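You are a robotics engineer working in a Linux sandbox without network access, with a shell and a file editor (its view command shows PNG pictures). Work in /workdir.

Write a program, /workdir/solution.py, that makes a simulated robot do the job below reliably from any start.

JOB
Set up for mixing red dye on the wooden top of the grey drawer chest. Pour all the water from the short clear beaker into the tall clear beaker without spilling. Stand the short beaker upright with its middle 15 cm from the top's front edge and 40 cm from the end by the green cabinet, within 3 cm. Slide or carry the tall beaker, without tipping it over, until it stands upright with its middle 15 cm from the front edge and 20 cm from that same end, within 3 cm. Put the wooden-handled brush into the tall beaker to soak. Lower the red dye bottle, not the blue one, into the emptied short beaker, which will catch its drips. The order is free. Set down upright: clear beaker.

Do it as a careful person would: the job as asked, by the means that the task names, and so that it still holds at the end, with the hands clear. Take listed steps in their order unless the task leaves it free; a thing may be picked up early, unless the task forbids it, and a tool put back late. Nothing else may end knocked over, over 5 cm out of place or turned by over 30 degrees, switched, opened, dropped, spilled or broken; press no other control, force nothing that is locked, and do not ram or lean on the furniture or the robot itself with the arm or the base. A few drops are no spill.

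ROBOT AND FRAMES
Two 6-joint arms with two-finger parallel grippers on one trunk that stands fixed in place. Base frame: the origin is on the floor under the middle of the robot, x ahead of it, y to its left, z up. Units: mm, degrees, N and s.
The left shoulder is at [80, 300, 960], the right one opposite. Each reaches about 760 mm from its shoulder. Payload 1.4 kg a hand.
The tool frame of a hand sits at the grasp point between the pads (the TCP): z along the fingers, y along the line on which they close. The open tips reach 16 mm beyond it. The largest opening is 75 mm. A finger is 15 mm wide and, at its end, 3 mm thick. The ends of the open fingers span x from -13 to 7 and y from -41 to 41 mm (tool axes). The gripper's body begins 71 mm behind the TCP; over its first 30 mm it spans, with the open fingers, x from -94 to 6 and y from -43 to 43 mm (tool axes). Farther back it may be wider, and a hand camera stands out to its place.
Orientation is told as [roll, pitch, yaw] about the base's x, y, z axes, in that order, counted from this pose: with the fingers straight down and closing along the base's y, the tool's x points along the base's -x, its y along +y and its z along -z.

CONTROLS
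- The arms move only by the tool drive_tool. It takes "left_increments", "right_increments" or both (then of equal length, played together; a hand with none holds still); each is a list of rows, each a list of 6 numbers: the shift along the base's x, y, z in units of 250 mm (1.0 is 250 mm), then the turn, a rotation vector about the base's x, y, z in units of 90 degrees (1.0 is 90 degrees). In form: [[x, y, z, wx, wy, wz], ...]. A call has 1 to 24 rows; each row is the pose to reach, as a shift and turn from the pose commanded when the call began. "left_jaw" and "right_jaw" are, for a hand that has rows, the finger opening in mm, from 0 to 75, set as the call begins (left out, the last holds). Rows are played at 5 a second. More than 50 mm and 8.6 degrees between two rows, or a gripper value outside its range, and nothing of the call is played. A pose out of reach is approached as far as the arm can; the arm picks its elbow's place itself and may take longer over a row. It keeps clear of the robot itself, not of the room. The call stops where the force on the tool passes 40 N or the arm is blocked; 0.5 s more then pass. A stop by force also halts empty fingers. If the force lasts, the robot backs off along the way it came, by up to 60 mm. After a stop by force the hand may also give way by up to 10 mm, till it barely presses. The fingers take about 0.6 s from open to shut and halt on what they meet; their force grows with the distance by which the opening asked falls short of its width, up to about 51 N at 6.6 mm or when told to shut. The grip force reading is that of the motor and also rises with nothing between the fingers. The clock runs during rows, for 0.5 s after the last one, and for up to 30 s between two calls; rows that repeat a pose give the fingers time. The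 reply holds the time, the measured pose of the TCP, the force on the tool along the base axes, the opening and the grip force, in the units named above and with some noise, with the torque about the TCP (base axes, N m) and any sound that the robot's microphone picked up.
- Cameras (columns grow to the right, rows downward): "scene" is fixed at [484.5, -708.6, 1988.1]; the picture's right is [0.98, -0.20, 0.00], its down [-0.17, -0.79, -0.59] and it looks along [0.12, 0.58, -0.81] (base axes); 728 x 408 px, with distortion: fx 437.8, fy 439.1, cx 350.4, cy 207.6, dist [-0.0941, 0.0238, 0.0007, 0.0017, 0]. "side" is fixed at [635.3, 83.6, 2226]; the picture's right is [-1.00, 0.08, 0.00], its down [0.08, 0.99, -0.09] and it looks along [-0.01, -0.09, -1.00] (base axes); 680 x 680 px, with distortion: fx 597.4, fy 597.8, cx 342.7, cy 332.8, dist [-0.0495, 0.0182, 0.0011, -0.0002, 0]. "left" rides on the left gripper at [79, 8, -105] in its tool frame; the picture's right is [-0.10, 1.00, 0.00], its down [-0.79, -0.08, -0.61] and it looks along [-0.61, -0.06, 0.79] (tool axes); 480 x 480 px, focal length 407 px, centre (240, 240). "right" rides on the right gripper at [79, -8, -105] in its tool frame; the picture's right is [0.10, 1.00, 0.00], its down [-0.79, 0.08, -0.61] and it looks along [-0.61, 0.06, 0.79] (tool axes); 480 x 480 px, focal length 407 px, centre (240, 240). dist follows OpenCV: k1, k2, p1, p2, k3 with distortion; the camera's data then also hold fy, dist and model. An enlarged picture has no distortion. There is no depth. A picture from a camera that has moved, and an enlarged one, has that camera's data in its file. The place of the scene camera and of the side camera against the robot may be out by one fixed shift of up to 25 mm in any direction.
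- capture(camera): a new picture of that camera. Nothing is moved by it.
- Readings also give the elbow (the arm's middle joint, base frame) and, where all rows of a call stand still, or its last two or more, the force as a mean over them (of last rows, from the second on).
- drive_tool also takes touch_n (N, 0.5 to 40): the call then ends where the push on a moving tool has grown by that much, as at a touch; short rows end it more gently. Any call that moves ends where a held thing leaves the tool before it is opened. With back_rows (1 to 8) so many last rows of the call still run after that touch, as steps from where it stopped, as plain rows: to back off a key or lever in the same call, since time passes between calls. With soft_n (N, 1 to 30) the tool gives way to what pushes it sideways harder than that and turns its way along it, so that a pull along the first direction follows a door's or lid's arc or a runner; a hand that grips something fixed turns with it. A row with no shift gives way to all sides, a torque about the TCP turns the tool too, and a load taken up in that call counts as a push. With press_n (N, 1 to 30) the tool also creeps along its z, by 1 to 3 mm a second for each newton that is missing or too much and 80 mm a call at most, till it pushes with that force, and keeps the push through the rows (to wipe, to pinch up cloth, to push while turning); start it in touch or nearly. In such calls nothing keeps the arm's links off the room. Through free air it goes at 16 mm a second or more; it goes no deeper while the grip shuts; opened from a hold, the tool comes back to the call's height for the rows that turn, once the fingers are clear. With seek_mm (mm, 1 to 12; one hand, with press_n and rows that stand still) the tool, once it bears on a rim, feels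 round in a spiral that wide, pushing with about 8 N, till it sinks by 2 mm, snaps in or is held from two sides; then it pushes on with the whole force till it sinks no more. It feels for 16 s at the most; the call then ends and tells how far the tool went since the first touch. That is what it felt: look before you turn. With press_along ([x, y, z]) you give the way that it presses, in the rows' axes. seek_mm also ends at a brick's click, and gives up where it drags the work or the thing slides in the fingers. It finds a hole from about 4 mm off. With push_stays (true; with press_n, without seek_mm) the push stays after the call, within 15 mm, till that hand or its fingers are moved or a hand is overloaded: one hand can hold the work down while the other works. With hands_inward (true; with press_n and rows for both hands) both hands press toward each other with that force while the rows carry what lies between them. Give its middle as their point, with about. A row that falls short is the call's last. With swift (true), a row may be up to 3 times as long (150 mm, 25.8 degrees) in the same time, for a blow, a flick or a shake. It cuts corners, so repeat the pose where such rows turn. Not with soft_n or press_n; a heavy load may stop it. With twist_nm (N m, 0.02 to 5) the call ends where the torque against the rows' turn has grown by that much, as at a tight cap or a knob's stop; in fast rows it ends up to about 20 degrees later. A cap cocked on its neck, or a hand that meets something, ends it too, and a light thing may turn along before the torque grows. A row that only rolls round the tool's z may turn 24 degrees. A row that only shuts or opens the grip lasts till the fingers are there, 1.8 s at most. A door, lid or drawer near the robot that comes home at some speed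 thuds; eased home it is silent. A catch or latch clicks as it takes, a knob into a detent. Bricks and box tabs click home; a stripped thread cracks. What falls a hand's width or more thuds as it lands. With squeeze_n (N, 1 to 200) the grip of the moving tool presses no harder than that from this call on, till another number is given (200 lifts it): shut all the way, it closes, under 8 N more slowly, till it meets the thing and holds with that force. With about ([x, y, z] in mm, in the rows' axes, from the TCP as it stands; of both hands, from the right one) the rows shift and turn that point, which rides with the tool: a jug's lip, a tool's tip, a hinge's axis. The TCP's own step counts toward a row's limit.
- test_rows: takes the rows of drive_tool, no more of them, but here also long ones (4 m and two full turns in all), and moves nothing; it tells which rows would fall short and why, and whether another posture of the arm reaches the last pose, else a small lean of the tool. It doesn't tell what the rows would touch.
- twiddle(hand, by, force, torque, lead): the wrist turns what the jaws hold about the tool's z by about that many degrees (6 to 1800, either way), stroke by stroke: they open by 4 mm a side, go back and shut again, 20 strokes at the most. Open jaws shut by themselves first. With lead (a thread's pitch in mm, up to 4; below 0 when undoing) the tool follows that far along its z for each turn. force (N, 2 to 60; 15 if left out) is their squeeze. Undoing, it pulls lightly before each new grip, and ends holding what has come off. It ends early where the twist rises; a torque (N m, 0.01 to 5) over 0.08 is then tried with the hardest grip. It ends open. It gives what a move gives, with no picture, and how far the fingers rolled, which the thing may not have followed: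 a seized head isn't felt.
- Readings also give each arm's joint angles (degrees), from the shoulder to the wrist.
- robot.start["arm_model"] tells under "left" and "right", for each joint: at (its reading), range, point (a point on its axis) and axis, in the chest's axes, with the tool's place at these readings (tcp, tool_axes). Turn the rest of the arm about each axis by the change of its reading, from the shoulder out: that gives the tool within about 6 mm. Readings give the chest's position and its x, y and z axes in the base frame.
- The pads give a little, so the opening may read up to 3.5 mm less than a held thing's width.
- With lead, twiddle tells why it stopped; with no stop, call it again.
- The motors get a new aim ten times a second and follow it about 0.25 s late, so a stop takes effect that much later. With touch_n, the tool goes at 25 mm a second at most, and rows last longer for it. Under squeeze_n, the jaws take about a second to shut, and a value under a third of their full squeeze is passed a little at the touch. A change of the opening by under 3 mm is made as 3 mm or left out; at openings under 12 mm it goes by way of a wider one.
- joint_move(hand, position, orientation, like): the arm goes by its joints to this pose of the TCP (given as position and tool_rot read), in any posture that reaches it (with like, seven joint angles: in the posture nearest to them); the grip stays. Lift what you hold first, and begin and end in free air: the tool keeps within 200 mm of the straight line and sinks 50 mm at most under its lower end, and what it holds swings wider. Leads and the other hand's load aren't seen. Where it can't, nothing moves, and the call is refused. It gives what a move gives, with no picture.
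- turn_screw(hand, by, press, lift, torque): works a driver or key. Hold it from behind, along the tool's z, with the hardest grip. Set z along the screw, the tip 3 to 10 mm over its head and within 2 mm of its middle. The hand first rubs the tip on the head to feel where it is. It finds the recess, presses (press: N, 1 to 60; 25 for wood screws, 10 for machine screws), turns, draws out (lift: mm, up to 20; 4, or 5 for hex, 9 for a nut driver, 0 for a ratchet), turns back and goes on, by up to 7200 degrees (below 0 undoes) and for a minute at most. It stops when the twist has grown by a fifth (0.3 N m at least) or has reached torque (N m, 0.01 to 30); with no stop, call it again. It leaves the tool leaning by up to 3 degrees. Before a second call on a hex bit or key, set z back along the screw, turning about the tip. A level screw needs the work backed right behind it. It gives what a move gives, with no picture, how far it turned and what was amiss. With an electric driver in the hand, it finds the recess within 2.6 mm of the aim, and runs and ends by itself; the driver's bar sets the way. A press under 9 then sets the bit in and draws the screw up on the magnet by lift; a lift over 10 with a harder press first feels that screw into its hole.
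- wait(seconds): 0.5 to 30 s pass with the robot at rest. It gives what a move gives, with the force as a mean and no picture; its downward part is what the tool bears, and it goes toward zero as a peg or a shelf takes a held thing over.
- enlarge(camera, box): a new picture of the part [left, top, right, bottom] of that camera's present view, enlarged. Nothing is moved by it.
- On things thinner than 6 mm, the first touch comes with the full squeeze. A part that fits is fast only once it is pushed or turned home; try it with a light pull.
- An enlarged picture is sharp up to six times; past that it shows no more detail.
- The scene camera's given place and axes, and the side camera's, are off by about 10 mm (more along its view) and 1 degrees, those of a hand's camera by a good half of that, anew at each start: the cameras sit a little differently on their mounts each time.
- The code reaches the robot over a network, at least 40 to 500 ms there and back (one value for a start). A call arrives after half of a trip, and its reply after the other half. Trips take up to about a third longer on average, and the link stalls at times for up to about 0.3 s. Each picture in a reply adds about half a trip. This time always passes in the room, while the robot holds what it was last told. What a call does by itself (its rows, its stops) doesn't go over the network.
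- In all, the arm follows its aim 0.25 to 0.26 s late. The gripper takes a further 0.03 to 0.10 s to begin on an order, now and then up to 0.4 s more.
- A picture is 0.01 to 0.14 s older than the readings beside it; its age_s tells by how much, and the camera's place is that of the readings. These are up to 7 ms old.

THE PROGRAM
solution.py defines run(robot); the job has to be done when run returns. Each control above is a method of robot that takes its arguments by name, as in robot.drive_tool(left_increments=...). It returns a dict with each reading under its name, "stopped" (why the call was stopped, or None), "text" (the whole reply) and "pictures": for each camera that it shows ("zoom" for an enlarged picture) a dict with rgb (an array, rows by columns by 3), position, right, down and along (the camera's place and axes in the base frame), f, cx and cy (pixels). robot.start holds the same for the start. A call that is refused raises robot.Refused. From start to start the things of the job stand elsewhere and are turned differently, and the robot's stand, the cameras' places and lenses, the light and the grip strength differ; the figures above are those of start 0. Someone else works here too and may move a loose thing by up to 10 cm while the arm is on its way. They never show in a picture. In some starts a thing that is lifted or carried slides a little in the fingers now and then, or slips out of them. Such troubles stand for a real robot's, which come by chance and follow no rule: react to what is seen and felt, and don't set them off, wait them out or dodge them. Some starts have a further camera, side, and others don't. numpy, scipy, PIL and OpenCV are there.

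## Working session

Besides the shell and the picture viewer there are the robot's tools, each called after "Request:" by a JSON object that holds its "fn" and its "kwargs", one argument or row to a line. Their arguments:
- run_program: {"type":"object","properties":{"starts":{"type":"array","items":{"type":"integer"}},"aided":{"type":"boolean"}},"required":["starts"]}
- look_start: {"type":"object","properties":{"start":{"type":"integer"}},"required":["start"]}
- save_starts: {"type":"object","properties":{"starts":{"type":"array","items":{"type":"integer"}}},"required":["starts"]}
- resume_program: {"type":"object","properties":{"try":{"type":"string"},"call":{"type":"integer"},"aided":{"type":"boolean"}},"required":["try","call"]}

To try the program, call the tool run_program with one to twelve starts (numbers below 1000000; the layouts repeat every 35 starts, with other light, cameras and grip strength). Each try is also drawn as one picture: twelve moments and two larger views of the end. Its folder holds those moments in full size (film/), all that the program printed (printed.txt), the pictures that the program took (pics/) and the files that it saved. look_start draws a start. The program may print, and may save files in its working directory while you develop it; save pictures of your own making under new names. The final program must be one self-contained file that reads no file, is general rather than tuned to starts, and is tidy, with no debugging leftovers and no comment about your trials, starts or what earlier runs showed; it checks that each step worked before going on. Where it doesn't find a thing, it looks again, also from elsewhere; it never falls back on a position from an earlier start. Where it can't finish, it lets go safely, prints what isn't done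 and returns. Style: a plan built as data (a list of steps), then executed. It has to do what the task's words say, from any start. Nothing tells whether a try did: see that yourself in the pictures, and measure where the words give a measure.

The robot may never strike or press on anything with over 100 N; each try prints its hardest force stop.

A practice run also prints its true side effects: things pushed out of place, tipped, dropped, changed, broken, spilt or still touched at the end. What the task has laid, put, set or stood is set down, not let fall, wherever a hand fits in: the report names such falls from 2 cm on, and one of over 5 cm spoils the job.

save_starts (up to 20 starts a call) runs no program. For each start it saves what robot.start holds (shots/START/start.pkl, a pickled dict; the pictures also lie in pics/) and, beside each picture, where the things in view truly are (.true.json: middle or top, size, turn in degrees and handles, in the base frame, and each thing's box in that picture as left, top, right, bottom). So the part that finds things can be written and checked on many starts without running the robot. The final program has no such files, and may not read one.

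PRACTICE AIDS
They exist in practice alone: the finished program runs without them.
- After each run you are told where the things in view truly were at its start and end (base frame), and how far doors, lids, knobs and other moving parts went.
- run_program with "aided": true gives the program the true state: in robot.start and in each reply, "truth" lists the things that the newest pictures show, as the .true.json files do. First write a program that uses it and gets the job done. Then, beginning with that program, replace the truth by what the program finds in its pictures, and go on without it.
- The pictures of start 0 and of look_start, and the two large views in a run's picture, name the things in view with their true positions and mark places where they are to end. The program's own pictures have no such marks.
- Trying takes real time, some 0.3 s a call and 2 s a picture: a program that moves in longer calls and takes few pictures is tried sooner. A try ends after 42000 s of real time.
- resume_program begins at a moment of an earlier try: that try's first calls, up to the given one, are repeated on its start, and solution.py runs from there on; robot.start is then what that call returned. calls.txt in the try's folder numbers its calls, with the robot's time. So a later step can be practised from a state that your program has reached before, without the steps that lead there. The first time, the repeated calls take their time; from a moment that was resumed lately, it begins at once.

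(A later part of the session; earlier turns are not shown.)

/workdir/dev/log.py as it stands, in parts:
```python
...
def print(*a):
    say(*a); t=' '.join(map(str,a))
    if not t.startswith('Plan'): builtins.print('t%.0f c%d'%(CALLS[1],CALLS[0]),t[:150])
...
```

```bash
cd /workdir; cat src/60_job.py
```

```text
# ---------------------------------------------------------------------------- the work

ATTEMPTS, SETBACKS_IN_A_ROW = 14, 5

# The deeper the fingers reach over a beaker's curved wall, the farther it holds them apart.
LEAST_PINCH, FIRM_PINCH = 2.5, 4.2

# A rim is taken to lie this much higher till it is seen from close by.
RIM_MARGIN = 5.0

# As shifts and turns: how far a load may slide between the pads (in the tool frame), and
# how far it may hang from where the readings put it (ahead of the hand, aside and up).
SLIDE = {TALL: (7, 1.5, 7, 2.5, 6, 2.5), SHORT: (7, 1.5, 7, 2.5, 6, 2.5),
         RED: (4, 1.5, 4, 1.5, 6, 1.5)}
SAG = {**dict.fromkeys(SLIDE, (8, 8, 3, 2.5, 3.5, 2.5)), BRUSH: (8, 8, 8, 3, 9, 3)}
TURNED_FAR = (1.5, 1, 1.5, 1, 3, 1)

# A beaker that the top takes over moves this far ahead, as the wrist springs back.
SPRING_BACK = 5.0

# The match from which a thing counts as seen: from afar, by the hand that takes it, from
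# afar while it is held, and inside its beaker.
SURE = {TALL: 0.47, SHORT: 0.47, RED: 0.35, BLUE: 0.32, BRUSH: 0.3}
SURE_NEAR = {TALL: 0.48, SHORT: 0.48, RED: 0.55, BRUSH: 0.55}
SURE_HELD = {TALL: 0.38, SHORT: 0.38, RED: 0.3, BRUSH: 0.36}
SURE_INSIDE = {RED: 0.37, BRUSH: 0.42}

# Other places for the hands, which uncover the top and look down on it.
VANTAGES = [{side: shift(*shoulder) @ turn("z", np.sign(shoulder[1]) * yaw) @ shift(220, 0, 180)
             @ turn("y", -34.0) @ FINGERS_DOWN for side, shoulder in SHOULDERS.items()}
            for yaw in (45, 5, -35)]


def easiest(cost, purpose):
    """The indices of the spin and of the lean with which a held thing strains least."""
    if cost.min() >= IMPOSSIBLE:
        raise NoWay(f"no way to {purpose} with this grip")
    return np.unravel_index(np.argmin(cost + LEAN_COSTS), cost.shape)


def required_way(scene, step, sides):
    way = choose_way(scene, step, sides)
    if way.cost >= IMPOSSIBLE:
        raise NoWay(f"no way to {step}")
    return way


def find_load(views, name, tool, held):
    """Where a load hangs, as the mean of what those views tell that show enough of it."""
    expected = tool @ held
    pivot = shift(*tool[:3, 3]) @ turn("z", heading(tool[:, 1]) - 90)
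    spreads = [np.multiply(SAG[name], factor) for factor in (1, TURNED_FAR)]
    changes, weights = [np.zeros((2, 3))], [0.01]
    for view in views:
        if view.shows(name, expected) > 0.3:
            seen = fit_sparingly(view, SHAPES[name], expected, spreads, pivot)
            changes.append(difference(expected, untwisted(seen.pose, expected)))
            weights.append(max(seen.match - SURE_HELD[name], 0) * seen.in_sight)
    return moved(expected, *np.average(changes, 0, weights))


class Job:
    def __init__(self, robot):
        self.robot = robot
        self.arms = {side: Arm(robot, side) for side in SHOULDERS}
        self.eyes = Eyes(robot, self.arms)
        self.scene = Scene(None, {}, doubt=20.0)

    # Looking

    def wake(self):
        """Raise the hands to rest, and learn how their cameras sit."""
        for side, arm in self.arms.items():
            arm.jaw, views = 75.0, []
            for pose in (moved(arm.aim, UP * max((REST[side] - arm.aim)[2, 3], 0)), REST[side]):
                arm.follow([pose])
                views.append(self.eyes.finger_view(arm))
            self.eyes.tie_to_fingers(arm, views)

    def views_of_top(self):
        corners = mixes((-50, TOP_SIZE[0]), (-60, TOP_SIZE[1]), (0, 160)).T
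        return self.eyes.fixed_views(transform(self.scene.top, corners))

    def locate(self, views, name, others):
        """Where the views show a thing, apart from these other things; None if nowhere."""
        things = self.scene.things
        if CONTAINERS.get(name) in things and self.scene.poured:
            inside = find_inside(views, name, self.scene.goal(name))
            if inside.match > SURE_INSIDE[name] and inside.in_sight > 0.3:
                return self.scene.goal(name)
        others = {other: things[other] for other in others if other != CONTAINERS.get(name)}
        views = [view.without(others) for view in views]
        best = self.stayed(views, name)
        if best.match < SURE[name]:
            for upright in {BRUSH: [False], RED: [True, False]}.get(name, [True]):
                found = search(views, self.scene, name, upright)
                if (found.match > max(SURE[name], best.match + 0.12) and found.in_sight > 0.4
                        and room(name, found.pose, others.items()) > -15):
                    best = found
        return best.pose if best.match > 0.65 * SURE[name] else None

    def stayed(self, views, name):
        """The sighting of a thing about where it was; without a match if that is hidden."""
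        pose = self.scene.things.get(name)
        if pose is not None and (name != BRUSH or lean(pose) > 45):
            sighting = revisit(views, name, pose)
            if sighting.in_sight > 0.2:
                return sighting
        return Sighting(pose, 0.0, 0.0)

    def survey(self, views, names):
        """Find these things, the plainest first. Gives the names of those not seen."""
        def plainness(name):
            if name == BRUSH or self.scene.container_of(name):
                return -1
            if name in self.scene.things:
                return self.stayed(views, name).match
            return search(views, self.scene, name, True).match

        found, unseen = [name for name in self.scene.things if name not in names], []
        for name in sorted(names, key=plainness, reverse=True):
            pose = self.locate(views, name, found)
            if pose is None:
                unseen.append(name)
            else:
                self.scene.things[name] = pose
                found.append(name)
        return unseen

    def take_stock(self):
        """Find the top and all things, with the hands at rest or, if need be, elsewhere."""
        unseen = list(PROFILES)
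        for vantage in [{}, *VANTAGES]:
            for side, pose in vantage.items():
                self.arms[side].follow([pose])
            if self.scene.top is None:
                self.scene.top = self.eyes.tie_to_top()
            if self.scene.top is not None:
                self.realign(UP * (TOP_HEIGHT - self.scene.top[2, 3]))
                views = self.views_of_top()
                unseen = self.survey(views, unseen)
                self.eyes.tie_together(views, self.scene.things)
                for side in vantage:
                    if unseen:
                        unseen = self.survey([self.eyes.hand_view(self.arms[side])], unseen)
            if not set(unseen) - {BLUE}:
                break
        for side in vantage:
            self.arms[side].follow([VANTAGES[1][side], REST[side]])
        for name in set(unseen) - {BLUE}:
            print(f"The {name} is nowhere to be seen.")
            self.scene.things.pop(name, None)

    def confirm(self, views, load=None):
        """Check that what these views show of the things stands where it stood."""
        for name in self.scene.without(load).things:
            if self.scene.container_of(name) or self.scene.contents(name):
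                continue
            sighting = self.stayed(views, name)
            if sighting.in_sight > 0.6:
                strayed = apart(sighting.pose, self.scene.things[name])
                if sighting.match < 0.65 * SURE[name] or strayed > 30:
                    raise Setback(f"the {name} is no longer where it stood")
                if sighting.match > SURE[name]:
                    self.scene.things[name] = sighting.pose

    def realign(self, offset):
        """Shift all that the fixed cameras tell, so that it agrees with the arm at work."""
        self.eyes.shift_all(shift(*offset))
        self.scene = self.scene.shifted(shift(*offset))

    def sight(self, arm, name, way, spread, most):
        """A thing's pose as the hand's camera sees it, within about spread of the way's. If
        it is more than `most` off, the thing has been moved."""
        turns = np.full(3, 0.8 + spread / 12) * (1, 1, 3 if lean(way.source) > 45 else 0)
        spreads = np.outer((1, 1.8), (spread, spread, min(spread, 8), *turns))
        seen = fit_sparingly(self.eyes.hand_view(arm), SHAPES[name], way.source, spreads)
        strayed = apart(seen.pose @ way.grip, way.source @ way.grip)
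        if seen.match < SURE_NEAR[name] or seen.in_sight < 0.04 or strayed > most:
            raise Setback(f"the hand's camera does not see the {name} where it stood")
        return seen.pose

    def check_hold(self, arm):
        """Check that the load is still held, and see how it now lies in the fingers. Of the
        brush the hand's camera sees too little for that."""
        name, expected = arm.load[0], arm.pose @ arm.load[1]
        if not arm.holds(name):
            raise Setback(f"the {name} is not in the fingers")
        if name in SLIDE:
            spreads = [np.multiply(SLIDE[name], factor) for factor in (0.35, 1, TURNED_FAR)]
            seen = fit_sparingly(self.eyes.hand_view(arm), SHAPES[name], expected, spreads,
                                 arm.pose)
            if seen.match > SURE_NEAR[name] and seen.in_sight > 0.15:
                arm.load = name, inverse(arm.pose) @ untwisted(seen.pose, expected)

    def check_load(self, arm):
        """See with the fixed cameras where the load truly hangs among the other things. Its
        height is better known from the lift, unless it has been turned over since."""
        self.check_hold(arm)
        name, held = arm.load
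        x, y, z = arm.pose[:3, 3]
        views = self.eyes.fixed_views(
            mixes((x - 170, x + 170), (y - 170, y + 170), (TOP_HEIGHT, z + 20)).T)
        if views:
            hanging = find_load(views, name, arm.pose, held)
            self.confirm([view.without({name: hanging}) for view in views], name)
            offset = (arm.pose - hanging @ inverse(held))[:3, 3]
            self.realign(offset * (1, 1, name == BRUSH))
            if lean(hanging) < 45:  # a level load droops only till it is turned upright
                arm.load = name, inverse(arm.pose) @ moved(hanging, offset)

    # Handling

    def travel(self, arm, target):
        name = arm.load[0] if arm.load else None
        way = route(arm.side, self.scene.without(name), arm.aim, target,
                    arm.width if name else arm.jaw, arm.load)
        if way is None:
            raise NoWay(f"the {arm.side} arm finds no free way")
        if not name:
            return arm.follow(way[1:])
        filled, firm = self.scene.is_filled(name), max(FIRM_PINCH, arm.width - 1.0)
        for waypoint in way[1:]:
            if filled and arm.width < firm and (waypoint - arm.aim)[2, 3] > 30:
                raise NoWay(f"the {name} has slid too far in the fingers to be raised")
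            arm.follow([waypoint], *((12.0, 4.0) if filled else (18.0, 6.5)))
            arm.settle(4.0)

    def look_closer(self, arm, step, way):
        """Look at the thing with the hand that is to take it. Gives the way that then suits."""
        name, arm.jaw = step.name, JAW[step.name]
        self.travel(arm, lookout(arm.side, self.scene, name, way.source @ way.grip))
        self.confirm(self.views_of_top())
        way = replace(way, source=untwisted(self.scene.things[name], way.source))
        seen = self.sight(arm, name, way, spread=10 + self.scene.doubt / 2,
                          most=40 + 8 * len(self.scene.failures))
        if name in BEAKERS:
            # A beaker that seems to lean tells that the hand leans, and with it the way ahead.
            ahead = (seen @ way.grip - arm.pose)[:3, 3]
            seen = moved(seen, np.cross(np.cross(seen[:3, 2], UP), ahead) + RIM_MARGIN * UP)
        self.realign(((seen - way.source) @ (0, 0, LOOK_AT[name], 1))[:3])
        self.scene.doubt = 0.0
        return required_way(self.scene.with_thing(name, seen), step, [arm.side])

    def pick(self, arm, name, way):
        """Close in on a thing, grip it and lift it."""
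        self.travel(arm, hovering(name, way.source, way.grip))
        arm.settle()
        source = self.sight(arm, name, way, spread=4, most=24)
        arm.way_out = hovering(name, source, way.grip)
        arm.follow([arm.way_out, source @ way.grip], 8.0)
        if name == BRUSH:
            arm.sink(0.0)
        else:
            arm.settle(most=12.0)
        arm.tare()
        arm.set_jaw(0.0)
        for _ in range(2):
            if name in BEAKERS and arm.width < FIRM_PINCH:
                arm.set_jaw(24.0)
                arm.go(moved(arm.aim, -4 * UP), 8.0, most=8.0)
                arm.set_jaw(0.0)
        if not arm.holds(name) or arm.width < LEAST_PINCH:
            raise Setback(f"the fingers missed the {name}")
        arm.load, arm.way_out, arm.lead = (name, inverse(way.grip)), None, np.zeros(6)
        self.check_hold(arm)
        self.realign(UP * (arm.pose - self.scene.things[name] @ inverse(arm.load[1]))[2, 3])
        arm.go(moved(arm.pose, UP * lift_height(name, self.scene.container_of(name))), 8.0, 3.0)
        self.check_load(arm)
        if name in BEAKERS and arm.width < FIRM_PINCH:
            raise Setback(f"the {name} hangs by the fingertips alone")

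    def pour(self, arm):
        """Tilt the short beaker over the tall one, stage by stage, until it has run dry."""
        def costs():
            return pour_costs(arm.side, self.scene, slants @ inverse(arm.load[1]))

        def tools(tilts):
            slant = slants[np.argmin(costs()[facing] + LEAN_COSTS)]
            return (pouring(self.scene.things[TALL], SPINS[facing], hand, np.array(tilts))
                    @ slant @ inverse(arm.load[1]))

        rim, hand = shift(0.0, 0.0, HEIGHT[SHORT]), np.sign(inverse(arm.load[1])[1, 3])
        slants = rim @ turn("y", LEANS) @ inverse(rim)
        facing, _ = easiest(costs(), "pour")
        self.travel(arm, tools(0))
        reached = [0]
        try:
            for tilt in POUR_CURVE[1:, 0]:
                if reached[-1] in (0, 30):
                    self.check_load(arm)
                elif reached[-1] in (60, 90):
                    self.check_hold(arm)
                arm.follow(tools([reached[-1], tilt]), 10.0, 4.0 if tilt <= 30 else 2.2)
                reached.append(tilt)
                arm.settle(3.0, rounds=1)
            self.robot.wait(seconds=3)
            self.check_hold(arm)
            if lean(arm.pose @ arm.load[1]) < 94:
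                raise Setback("the short beaker did not tilt far enough to run dry")
            self.scene.poured = True
        finally:
            if arm.holds(SHORT):
                arm.follow(tools(reached[::-1]), 18.0, 5.0)

    def put(self, arm, step):
        """Carry the load over its place, lower it till it stands, let go and back off."""
        def costs():
            return grip_costs(arm.side, self.scene, name, slants @ inverse(arm.load[1]),
                              step.place(self.scene), step.container)

        def over_place():
            cost, poses = costs()
            return (shift(0.0, 0.0, height) @ poses[spin] @ shift(-spring_back, 0.0, 0.0)
                    @ slants[np.argmin(cost[spin] + LEAN_COSTS)] @ inverse(arm.load[1]))

        name, height = step.name, lift_height(step.name, step.container)
        slants = turn("y", LEANS * (lean(step.place(self.scene)) < 45))
        spring_back = SPRING_BACK * (name in BEAKERS)
        spin, _ = easiest(costs()[0], step)
        self.travel(arm, over_place())
        self.check_load(arm)
        arm.go(over_place(), 6.0)
        if arm.sink(height) > 40:
            arm.follow([over_place()], 8.0)
            raise Setback(f"the {name} met the rim of the {step.container}")
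        self.scene = self.scene.with_thing(name, step.place(self.scene))
        arm.way_out = hovering(name, arm.pose @ arm.load[1], inverse(arm.load[1]))
        self.let_go(arm, JAW[name])

    def let_go(self, arm, opening):
        arm.set_jaw(opening)
        way_out, arm.way_out, arm.load, arm.lead = arm.way_out, None, None, np.zeros(6)
        arm.go(way_out, 8.0, 6.0)

    def perform(self, step):
        """Do one step of the plan and check that it worked."""
        way = required_way(self.scene, step, SHOULDERS)
        arm = self.arms[way.side]
        try:
            way = self.look_closer(arm, step, way)
            self.pick(arm, step.name, way)
            if step.pour:
                self.pour(arm)
            self.put(arm, step)
        except Setback:
            self.scene.failures += (way,)
            raise
        self.travel(arm, REST[arm.side])
        self.take_stock()
        if step.aside is None and step.name in [other.name for other in open_steps(self.scene)]:
            raise Setback(f"the {step.name} did not end at its place")

    def set_down(self, arm):
        """Put the load back, or on the nearest free spot that suits the grip, or else lower
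        it where it hangs."""
        def cost(step):
            place = step.place(self.scene)
            costs, _ = grip_costs(arm.side, self.scene, name, inverse(held)[None], place, None)
            return apart(place, arm.pose @ held) / 10 + remoteness(place) / 5 + costs.min()

        name, held = arm.load
        spots = [inverse(self.scene.top) @ self.scene.things[name], *free_spots(self.scene, name)]
        steps = [step for spot in spots if is_ready(self.scene, step := Step(name, aside=spot))]
        for step in sorted(steps, key=cost)[:8]:
            with suppress(NoWay):
                return self.put(arm, step)
        if arm.sink(clearance(self.scene, arm.pose, arm.load)) > 40:
            raise NoWay(f"no way to set the {name} down")
        arm.way_out = backed_off(arm.side, self.scene.without(name), arm.pose, JAW[name])
        return self.let_go(arm, JAW[name])

    def unload(self, arm):
        """Set the load down or, if it has left the fingers, note where it must have landed."""
        name, hanging = arm.load[0], arm.pose @ arm.load[1]
        if arm.width < HELD_WIDTHS[name][0]:
            attitude = lying(name, heading(hanging[:, 2])) if name == BRUSH else np.eye(4)
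            self.scene.things[name], arm.load = self.scene.spot(*hanging[:2, 3]) @ attitude, None
        else:
            self.survey([view.without({name: hanging}) for view in self.views_of_top()],
                        [other for other in PROFILES if other != name])
            self.set_down(arm)

    def get_ready(self):
        """Empty the hands safely, bring them to rest and see how things stand."""
        if self.scene.top is None:
            self.wake()
        for arm in self.arms.values():
            if arm.way_out is not None:
                self.let_go(arm, max(arm.jaw, 40.0))
            if arm.load:
                self.unload(arm)
            if np.linalg.norm((arm.aim - REST[arm.side])[:3, 3]) > 20:
                with suppress(Setback):
                    arm.go(backed_off(arm.side, self.scene, arm.aim, arm.jaw), 12.0, 6.0)
                self.survey(self.views_of_top(), list(PROFILES))
                self.travel(arm, REST[arm.side])
        self.take_stock()


def run(robot):
    job, setbacks = Job(robot), 0
    for attempt in range(ATTEMPTS + 1):
        giving_up = attempt == ATTEMPTS or setbacks == SETBACKS_IN_A_ROW
        try:
            job.get_ready()
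            plan = [] if giving_up else make_plan(job.scene)
            if plan:
                print("Plan:", "; ".join(map(str, plan)))
            for step in plan:
                job.perform(step)
                setbacks = 0
            if not plan or not open_steps(job.scene):
                break
        except (Setback, robot.Refused) as setback:
            print("Setback:", setback)
            setbacks += 1
            if giving_up:
                break
    undone = open_steps(job.scene)
    print("Not done: " + "; ".join(map(str, undone)) if undone else "All is done.")
```

```bash
cd /workdir; sed -n 250,335p runs/035_start728/calls.txt | paste - - - ; ls runs/035_start728/pics/*.png | awk -F/ '{print $4}' | tail -110 | tr '\n' ' '; cat dev/pics.py
```

```text
250 463.0 s enlarge	251 463.4 s enlarge	252 468.0 s drive_tool
253 469.1 s drive_tool	254 472.0 s drive_tool	255 473.1 s drive_tool
256 474.2 s drive_tool	257 476.6 s drive_tool	258 476.8 s capture
259 477.6 s enlarge	260 477.9 s enlarge	261 482.1 s drive_tool
262 483.3 s drive_tool	263 484.4 s drive_tool	264 485.9 s drive_tool
265 487.4 s drive_tool	266 488.9 s drive_tool	267 490.4 s drive_tool
268 491.9 s drive_tool	269 493.4 s drive_tool	270 495.0 s drive_tool
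271 496.3 s drive_tool	272 497.6 s drive_tool	273 498.9 s drive_tool
274 500.2 s drive_tool	275 501.5 s drive_tool	276 502.8 s drive_tool
277 504.1 s drive_tool	278 506.2 s drive_tool	279 508.5 s drive_tool
280 512.9 s drive_tool	281 513.1 s enlarge	282 513.5 s enlarge
283 521.5 s drive_tool	284 521.8 s enlarge	285 522.0 s enlarge
286 523.3 s capture	287 526.8 s drive_tool	288 527.9 s drive_tool
289 528.1 s capture	290 531.5 s drive_tool	291 532.7 s drive_tool
292 534.0 s drive_tool	293 535.4 s drive_tool	294 537.2 s drive_tool
295 539.7 s drive_tool	296 539.9 s enlarge	297 540.2 s enlarge
298 546.3 s drive_tool	299 547.4 s drive_tool	300 551.7 s drive_tool
301 554.0 s drive_tool	302 555.1 s drive_tool	303 555.4 s enlarge
304 555.7 s enlarge	305 558.1 s drive_tool	306 559.5 s drive_tool
307 561.1 s drive_tool	308 562.6 s drive_tool	309 564.1 s drive_tool
310 565.6 s drive_tool	311 567.1 s drive_tool	312 568.6 s drive_tool
313 570.1 s drive_tool	314 571.6 s drive_tool	315 573.1 s drive_tool
316 574.6 s drive_tool	317 576.1 s drive_tool	318 577.4 s drive_tool
319 578.7 s drive_tool	320 580.2 s drive_tool	321 581.5 s drive_tool
322 582.8 s drive_tool	323 584.1 s drive_tool	324 585.4 s drive_tool
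325 586.7 s drive_tool	326 588.2 s drive_tool	327 589.7 s drive_tool
328 592.4 s drive_tool	329 593.5 s drive_tool	330 594.6 s drive_tool
331 600.5 s drive_tool	332 600.7 s enlarge	333 601.0 s enlarge
334 608.8 s drive_tool	335 611.7 s drive_tool	
071_right.png 078_right.png 081_right.png 082_zoom.png 083_zoom.png 092_right.png 093_zoom.png 094_zoom.png 107_zoom.png 108_zoom.png 111_zoom.png 112_zoom.png 114_zoom.png 115_zoom.png 118_zoom.png 119_zoom.png 122_zoom.png 123_zoom.png 124_right.png 127_right.png 134_zoom.png 135_zoom.png 139_zoom.png 140_zoom.png 156_zoom.png 157_zoom.png 160_zoom.png 161_zoom.png 162_left.png 165_left.png 170_left.png 174_left.png 175_zoom.png 176_zoom.png 178_left.png 179_zoom.png 180_zoom.png 192_zoom.png 193_zoom.png 196_zoom.png 197_zoom.png 198_left.png 201_left.png 206_left.png 210_left.png 211_zoom.png 212_zoom.png 218_left.png 219_zoom.png 220_zoom.png 225_left.png 226_zoom.png 227_zoom.png 231_left.png 237_left.png 240_left.png 250_left.png 251_zoom.png 252_zoom.png 265_zoom.png 266_zoom.png 268_zoom.png 269_zoom.png 270_left.png 273_left.png 278_left.png 283_left.png 284_zoom.png 285_zoom.png 292_left.png 293_zoom.png 295_zoom.png 317_zoom.png 318_zoom.png 320_zoom.png 321_zoom.png 322_right.png 325_right.png 333_zoom.png 334_zoom.png 340_zoom.png 341_zoom.png 371_zoom.png 372_zoom.png 375_zoom.png 376_zoom.png 377_left.png 378_right.png 382_zoom.png 383_zoom.png 384_left.png 385_right.png 388_zoom.png 389_zoom.png 390_left.png 391_right.png 394_zoom.png 395_zoom.png 399_zoom.png 400_zoom.png 401_left.png 402_right.png 405_zoom.png 406_zoom.png 407_left.png 408_right.png 411_zoom.png 412_zoom.png 413_left.png 414_right.png import sys,glob,cv2,numpy as np,os
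size=int(os.environ.get('SZ',320)); tiles=[]
for a in sys.argv[1:]:
    if 'start' in a: d='/workdir/runs/'+a; continue
    lo,hi=(a.split('-')+[a])[:2] if '-' in a else (a,a)
    for f in sorted(glob.glob(d+'/pics/*.png')):
        if int(lo)<=int(os.path.basename(f).split('_')[0])<=int(hi):
            im=cv2.imread(f); s=size/max(im.shape[:2]); im=cv2.resize(im,None,fx=s,fy=s,interpolation=cv2.INTER_AREA)[:size,:size]
            t=np.zeros((size,size,3),np.uint8); t[:im.shape[0],:im.shape[1]]=im; cv2.putText(t,os.path.basename(f)[:-4],(2,12),0,.45,(0,255,255),1); tiles.append(t)
cols=1300//size
while len(tiles)%cols: tiles.append(tiles[0]*0)
cv2.imwrite('/workdir/v/show.png',np.vstack([np.hstack(tiles[k:k+cols]) for k in range(0,len(tiles),cols)]))
```

View /workdir/runs/035_start728/film.png

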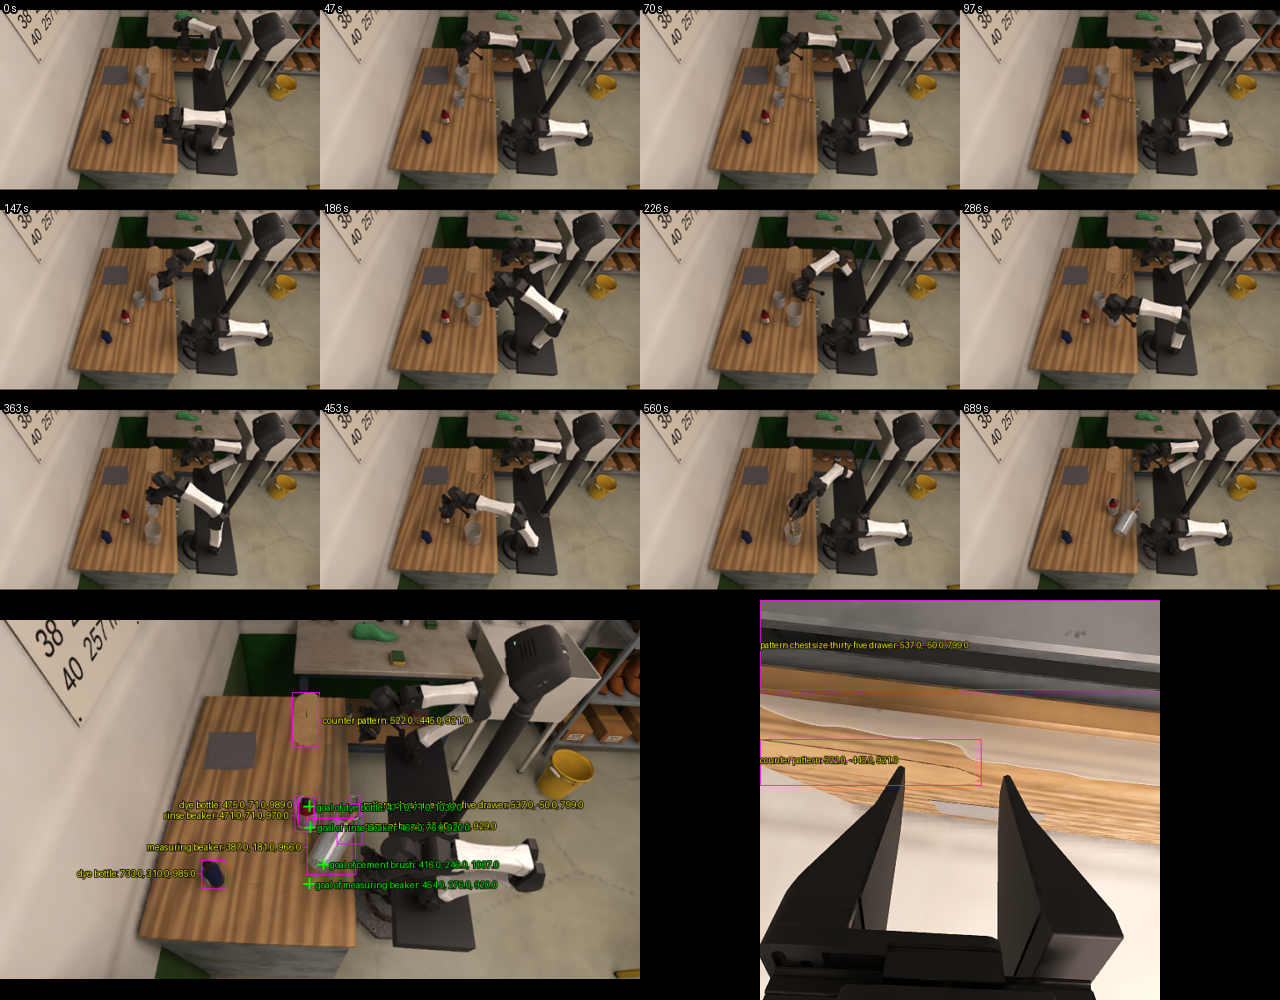

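```bash
cd /workdir/dev; SZ=640 python3 pics.py 035_start728 340-376; cat ../src/40_arm.py
```

```text
# ------------------------------------------------------------------------------ moving

ROW_UNITS = np.repeat((250.0, 90.0), 3)
HELD_WIDTHS = {TALL: (1, 17), SHORT: (1, 17), RED: (19, 32), BRUSH: (11, 23)}


class Setback(Exception):
    """A step did not go as planned; the job goes on from a fresh look."""


class NoWay(Setback):
    """A move was not begun, for want of reach or room."""


class Arm:
    """One arm. Its joints are soft, so the command is kept apart from the reading."""

    def __init__(self, robot, side):
        self.robot, self.side = robot, side
        self.reading = robot.start
        self.command = self.pose
        self.jaw = self.width
        self.lead = np.zeros(6)
        self.load = None  # what it holds: (name, the thing's pose in the tool frame)
        self.way_out = None  # while the fingers are round a thing: the pose to back off to

    @property
    def aim(self):
        """The pose last aimed at."""
        return moved(self.command, -self.lead[:3], -self.lead[3:])

    @property
    def pose(self):
        rotation = Rotation.from_euler("xyz", self.reading[f"{self.side}_tool_rot"], degrees=True)
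        pose = shift(*self.reading[f"{self.side}_position"])
        pose[:3, :3] = rotation.as_matrix()
        return pose @ FINGERS_DOWN

    @property
    def width(self):
        return self.reading[f"{self.side}_gripper_width"]

    def holds(self, name):
        """Whether the shut fingers stand as far apart as on this thing."""
        return HELD_WIDTHS[name][0] < self.width < HELD_WIDTHS[name][1]

    def play(self, poses):
        """Send one row for each pose, led by what the arm is known to trail."""
        poses, shortfalls = list(poses), 0
        while poses:
            aims = [moved(pose, self.lead[:3], self.lead[3:]) for pose in poses[:24]]
            rows = [(np.concatenate(difference(self.command, aim)) / ROW_UNITS).tolist()
                    for aim in aims]
            self.reading = self.robot.drive_tool(
                **{f"{self.side}_increments": rows, f"{self.side}_jaw": self.jaw})
            if self.reading["stopped"]:
                self.command, self.lead = self.pose, np.zeros(6)
                raise Setback(self.reading["stopped"])
            short = re.search(r"out of reach.*?row (\d+).*?by ([\d.]+) mm", self.reading["text"])
            self.command, poses = aims[-1], poses[int(short[1]) if short else 24:]
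            if short:  # such a row ends the call, with the command at the nearest pose in reach
                self.command = moved(self.pose, self.lead[:3], self.lead[3:])
                shortfalls += 1
                if float(short[2]) > 20 or shortfalls > 8:
                    raise Setback(f"a pose is out of the {self.side} arm's reach")
                if poses:
                    poses[:1] = between(self.aim, poses[0], 45.0, 8.0)

    def follow(self, waypoints, step=30.0, turn_step=6.5):
        """Go through the waypoints from the pose last aimed at, easing in and out."""
        fine = along([self.aim, *waypoints], step / 8, turn_step / 8)
        done, chosen = 0, []
        while done < len(fine):
            left = len(fine) - done
            done += min(8, 3 + done // 2, max(2, left // 2), left)
            chosen.append(fine[done - 1])
        self.play(chosen)

    def settle(self, tolerance=2.0, most=45.0, rounds=None):
        """Lead the command further, by no more than `most`, till the reading lies at the aim.
        The joints stick and then overshoot, so the later rounds are content with less."""
        before = self.lead
        for slack in (0, 0, 0, 1, 3, 3, 3)[:rounds]:
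            offset, spin = difference(self.pose, self.aim)
            if np.linalg.norm(offset) < tolerance + slack and np.linalg.norm(spin) < 1.5 + slack:
                return
            more = self.lead - before + np.concatenate([limited(offset, 35.0), limited(spin, 7.0)])
            more = np.concatenate([limited(more[:3], most), limited(more[3:], most / 5)])
            aim, self.lead = self.aim, before + more
            self.play([aim] * 2)
        if np.linalg.norm(difference(self.pose, self.aim)[0]) > 16:
            raise Setback(f"the {self.side} hand does not get to its aim")

    def go(self, target, step, tolerance=2.0, most=45.0):
        self.follow([target], step)
        self.settle(tolerance, most)

    def tare(self):
        """Count the lead from here, so that it tells what a load adds."""
        self.command, self.lead = self.aim, np.zeros(6)

    def sink(self, height):
        """Go down by steps until the load or the fingertips, about that far above their
        ground, hold the hand up. Gives what is left of the height."""
        stuck = 0.0
        while height > -25 and stuck < np.interp(height, (2, 12), (7, 24)):
            step, before = np.clip(height / 4, 5, 12), self.pose[2, 3]
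            self.follow([moved(self.aim, -step * UP)], 10.0)
            sunk = before - self.pose[2, 3]
            height, stuck = height - sunk, max(stuck + step - 1.8 * sunk, 0)
        return height

    def set_jaw(self, opening):
        self.jaw = opening
        self.play([self.aim] * 5)
```

View /workdir/v/show.png

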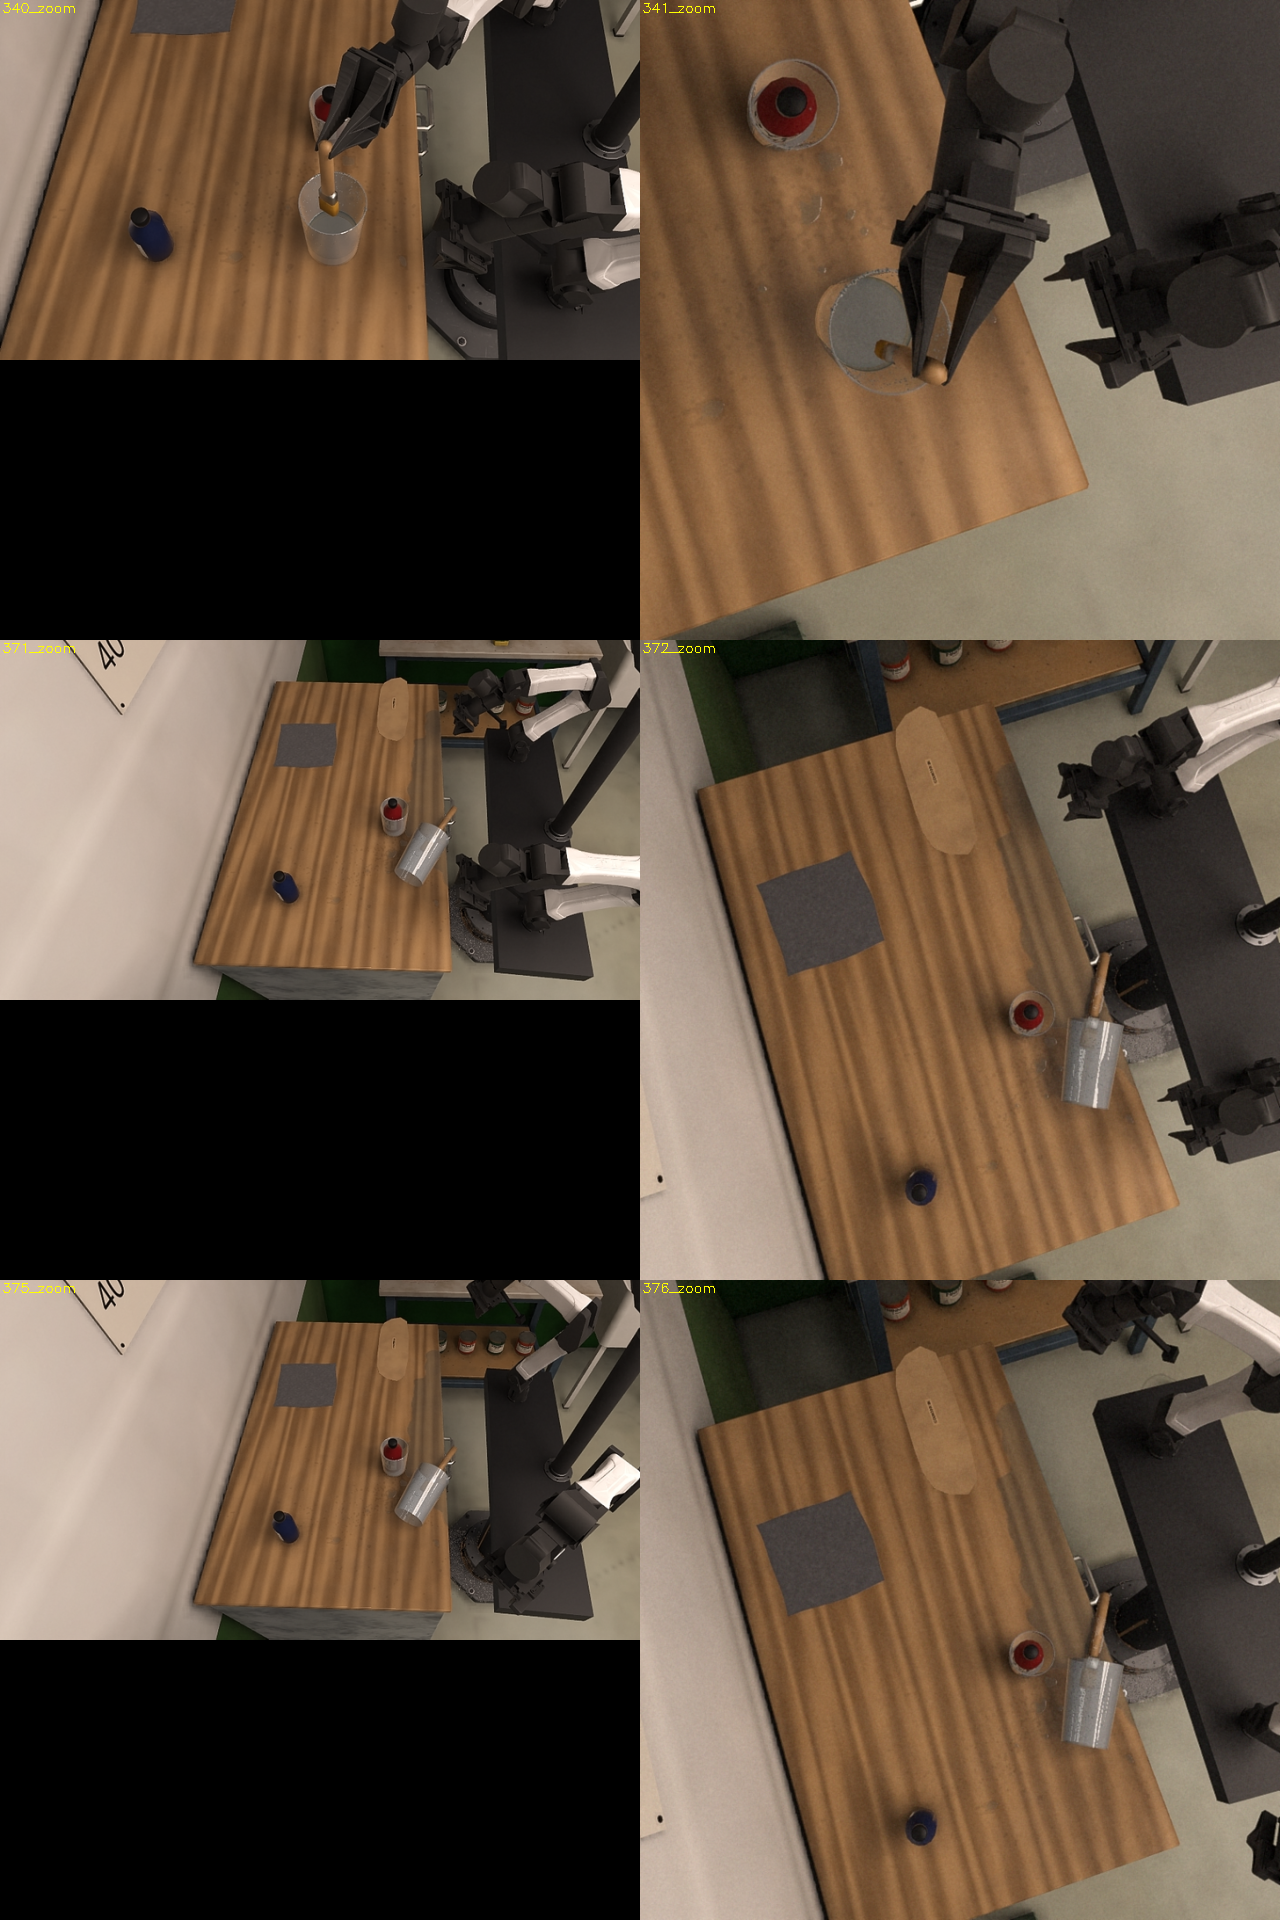

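```bash
cd /workdir; cp solution.py solution_035.py; cat > dev/probe728.py <<'E'
import numpy as np
def run(robot):
    r=robot.start
    print({k:r[k] for k in r if k.startswith('right_')})
    for cam in ('scene','side'):
        p=robot.capture(camera=cam)['pictures'][cam]
        d=np.array([440,250,1030.])-p['position']
        u=p['cx']+p['f']*d@p['right']/(d@p['along']); v=p['cy']+p['f']*d@p['down']/(d@p['along'])
        h=p['f']*190/(d@p['along'])
        robot.enlarge(camera=cam,box=[int(u-h),int(v-h),int(u+h),int(v+h)])
    robot.capture(camera='right'); robot.capture(camera='left')
E
cp dev/probe728.py solution.py; grep -n "def hovering" -A16 src/20_plan.py; grep -n "def lift_height" -A8 src/20_plan.py; cat src/25_route.py
```

```text
80:def hovering(name, things, grip):
81-    """The tool poses from which a grip is closed in on, and to which it is left."""
82-    if name in BEAKERS:
83-        return things @ shift(-8.0, 0.0, 12 - 44 * grip[..., 2, 2]) @ grip
84-    if name == BRUSH:
85-        return shift(0.0, 0.0, 12.0) @ things @ grip @ shift(0.0, 0.0, -30.0)
86-    return things @ shift(-30.0, 0.0, 6.0) @ grip
87-
88-
89-def backed_off(side, scene, tool, jaw):
90-    """A tool pose in reach that lifts the fingers off whatever they were at."""
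91-    back, nod = mixes((25, 10), range(-15, 16, 5))
92-    tools = shift(0.0, 0.0, 20.0) @ tool @ shift(0.0, 0.0, -back) @ turn("y", nod)
93-    return tools[np.argmin(strain(side, scene, tools, jaw) + (nod / 6) ** 2)]
94-
95-
96-def lookout(side, scene, name, grip):
132:def lift_height(name, container):
133-    return CARRY_HEIGHT[name] + (HEIGHT[container] - FLOOR_THICKNESS if container else 0)
134-
135-
136-def grip_costs(side, scene, name, tools, place, container):
137-    """The costs (spins, grips) of taking a thing from a place or of putting it there, and
138-    the thing's pose for each spin."""
139-    poses, spin_cost = attitudes(name, place)
140-    things = poses[:, None]


def clearance(scene, tools, load):
    """How high above the top a load hangs at these tool poses."""
    points = transform(tools @ load[1], surface(load[0]))
    return points[..., 2].min(-1) - scene.top[2, 3]


def route(side, scene, start, end, jaw, load=None):
    """Waypoints from start to end that keep clear of everything, or None.

    Plain ways are tried along with random detours. A load is carried just above the top
    as far as may be, so that it can't fall far, and a beaker turns about the vertical only.
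    """
    def strain_at(tools):
        return strain(side, scene, tools, jaw, load=load, on_top=bool(load))

    def cost_of(waypoints):
        tools = along(waypoints, 14.0, 7.0)
        cost, fall = strain_at(tools), 0.0
        cost[:3 * cramped[0]] = cost[::-1][:3 * cramped[1]] = 0
        if load:
            heights, low = clearance(scene, tools, load), CARRY_HEIGHT[load[0]]
            lowest = min(clearance(scene, start, load), heights[-1], low) - 3
            cost += IMPOSSIBLE * (heights < lowest)
            fall = FALL_COST[load[0]] * np.interp(heights - low, (3, 30, 90), (0, 1, 1.5))
        return cost.max() + (0.3 * cost + 0.25 + fall).sum() + 0.5 * len(waypoints)

    def part_way(share):
        offset, spin = difference(start, end)
        return moved(start, share * offset, share * spin)

    def at_height(pose, z):
        return moved(pose, UP * (z - pose[2, 3]))

    def varied(pose, offset, spin):
        pose = moved(pose, offset, spin * (UP if load and load[0] in BEAKERS else 1))
        if load and (height := clearance(scene, pose, load)) < 60:
            return moved(pose, UP * (CARRY_HEIGHT[load[0]] - height))
        return pose

    def detour(share):
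        pose = part_way(share)
        spin = random.normal(0, (8, 8, 17)) - pose[:3, 1] * random.normal(10, 15)
        return varied(pose, random.normal((-25, 0, 35), (80, 80, 60)), spin)

    random = np.random.default_rng(0)
    cramped = strain_at(np.stack([start, end])) >= IMPOSSIBLE
    long_way_round = moved(part_way(0.5), np.zeros(3), 180 * UP)
    stepped = [[start, at_height(pose, start[2, 3]), at_height(pose, end[2, 3]), end]
               for pose in map(part_way, np.linspace(0.1, 0.9, 9))]
    raised = [[start, *(at_height(pose, max(z, pose[2, 3])) for pose in through), end]
              for through in ([start, end], [start, long_way_round, end])
              for z in range(990, 1280, 30)]
    best = min([start, end], [start, at_height(start, end[2, 3]), end],
               [start, at_height(end, start[2, 3]), end], *stepped, *raised, key=cost_of)
    least = cost_of(best)
    for attempt in range(1500):
        if attempt > 400 and least < IMPOSSIBLE:
            break
        way = list(best)
        k = random.integers(1, len(way))
        if attempt % 3 == 0:
            way[1:-1] = map(detour, np.sort(random.uniform(0, 1, random.integers(1, 4))))
        elif attempt % 3 == 1 or k == len(way) - 1:
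            middle = moved(way[k - 1], *np.multiply(difference(way[k - 1], way[k]), 0.5))
            way.insert(k, varied(middle, random.normal(0, 45, 3), random.normal(0, 8, 3)))
        else:
            way[k] = varied(way[k], random.normal(0, 20, 3), random.normal(0, 5, 3))
        cost = cost_of(way)
        if cost < least:
            best, least = way, cost
    return best if least < IMPOSSIBLE else None
```

Request:
{"fn": "resume_program", "kwargs": {
  "try": "035_start728",
  "call": 330
}}

```text
start 728: the program ran to its end; ended at 596 s after 6 calls; force stops 0; side effects: measuring beaker is still touched; picture: runs/036_start728/film.png
truly, at the start (base frame, mm): rinse beaker middle [569.0, 23.0, 970.0], turned 123.0 degrees; measuring beaker middle [571.0, -157.0, 995.0], turned -126.0 degrees; pattern chest top top [645.0, -43.0, 920.0], turned -86.0 degrees; cement brush middle [409.0, -37.0, 928.0], turned 167.0 degrees; dye bottle middle [642.0, 166.0, 985.0], turned 168.0 degrees; counter pattern middle [522.0, -445.0, 921.0], turned -86.0 degrees; dye bottle middle [733.0, 310.0, 985.0], turned 94.0 degrees
truly, at the end (base frame, mm): rinse beaker middle [471.0, 71.0, 970.0], turned 129.0 degrees; measuring beaker middle [446.0, 261.0, 1001.0], turned -83.0 degrees; pattern chest top top [645.0, -43.0, 920.0], turned -86.0 degrees; cement brush middle [439.0, 249.0, 1017.0], turned 59.0 degrees; dye bottle middle [475.0, 71.0, 989.0], turned 135.0 degrees; dye bottle middle [733.0, 310.0, 985.0], turned 94.0 degrees; pattern chest size thirty-five drawer middle [537.0, -50.0, 799.0], slid to 0.0 (shut 0.0, open 437.0)
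truly, parts that move: pattern chest size thirty-five drawer slides from 0 (shut) to 437 (open) mm: 0 at the start, 0 to 0 on the way, 0 at the end; pattern chest size thirty-six drawer slides from 0 (shut) to 437 (open) mm: 0 at the start, 0 to 0 on the way, 0 at the end; pattern chest size thirty-seven drawer slides from 0 (shut) to 437 (open) mm: 0 at the start, 0 to 0 on the way, 0 at the end
{'right_position': [437.8, 248.5, 1107.9], 'right_tool_rot': [-178.2, -66.5, -121.6], 'right_force': [3.1, 4.5, 2.2], 'right_wrist_torque': [-0.18, 0.01, 0.06], 'right_gripper_width': 44.1, 'right_grasp_force': 0.1, 'right_joint angles': [53.8, 42.5, 0.0, 85.2, -61.3, 84.0, 1.8], 'right_elbow': [177.0, -139.9, 1154.9]}
```

```bash
cd /workdir; ls runs/036_start728/pics; cd dev; SZ=640 python3 pics.py 036_start728 1-20
```

```text
372_scene.json
372_scene.png
373_zoom.json
373_zoom.png
374_side.json
374_side.png
375_zoom.json
375_zoom.png
376_right.json
376_right.png
377_left.json
377_left.pngTraceback (most recent call last):
  File "/workdir/dev/pics.py", line 12, in <module>
    cv2.imwrite('/workdir/v/show.png',np.vstack([np.hstack(tiles[k:k+cols]) for k in range(0,len(tiles),cols)]))
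                                      ~~~~~~~~~^^^^^^^^^^^^^^^^^^^^^^^^^^^^^^^^^^^^^^^^^^^^^^^^^^^^^^^^^^^^^^^^
    return _nx.concatenate(arrs, 0, dtype=dtype, casting=casting)
           ~~~~~~~~~~~~~~~^^^^^^^^^^^^^^^^^^^^^^^^^^^^^^^^^^^^^^^
ValueError: need at least one array to concatenate
```

View /workdir/v/show.png

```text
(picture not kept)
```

```bash
cd /workdir; cp solution_035.py solution.py; cd dev; SZ=640 python3 pics.py 036_start728 373 375 376 377
```

```text
(no output)
```

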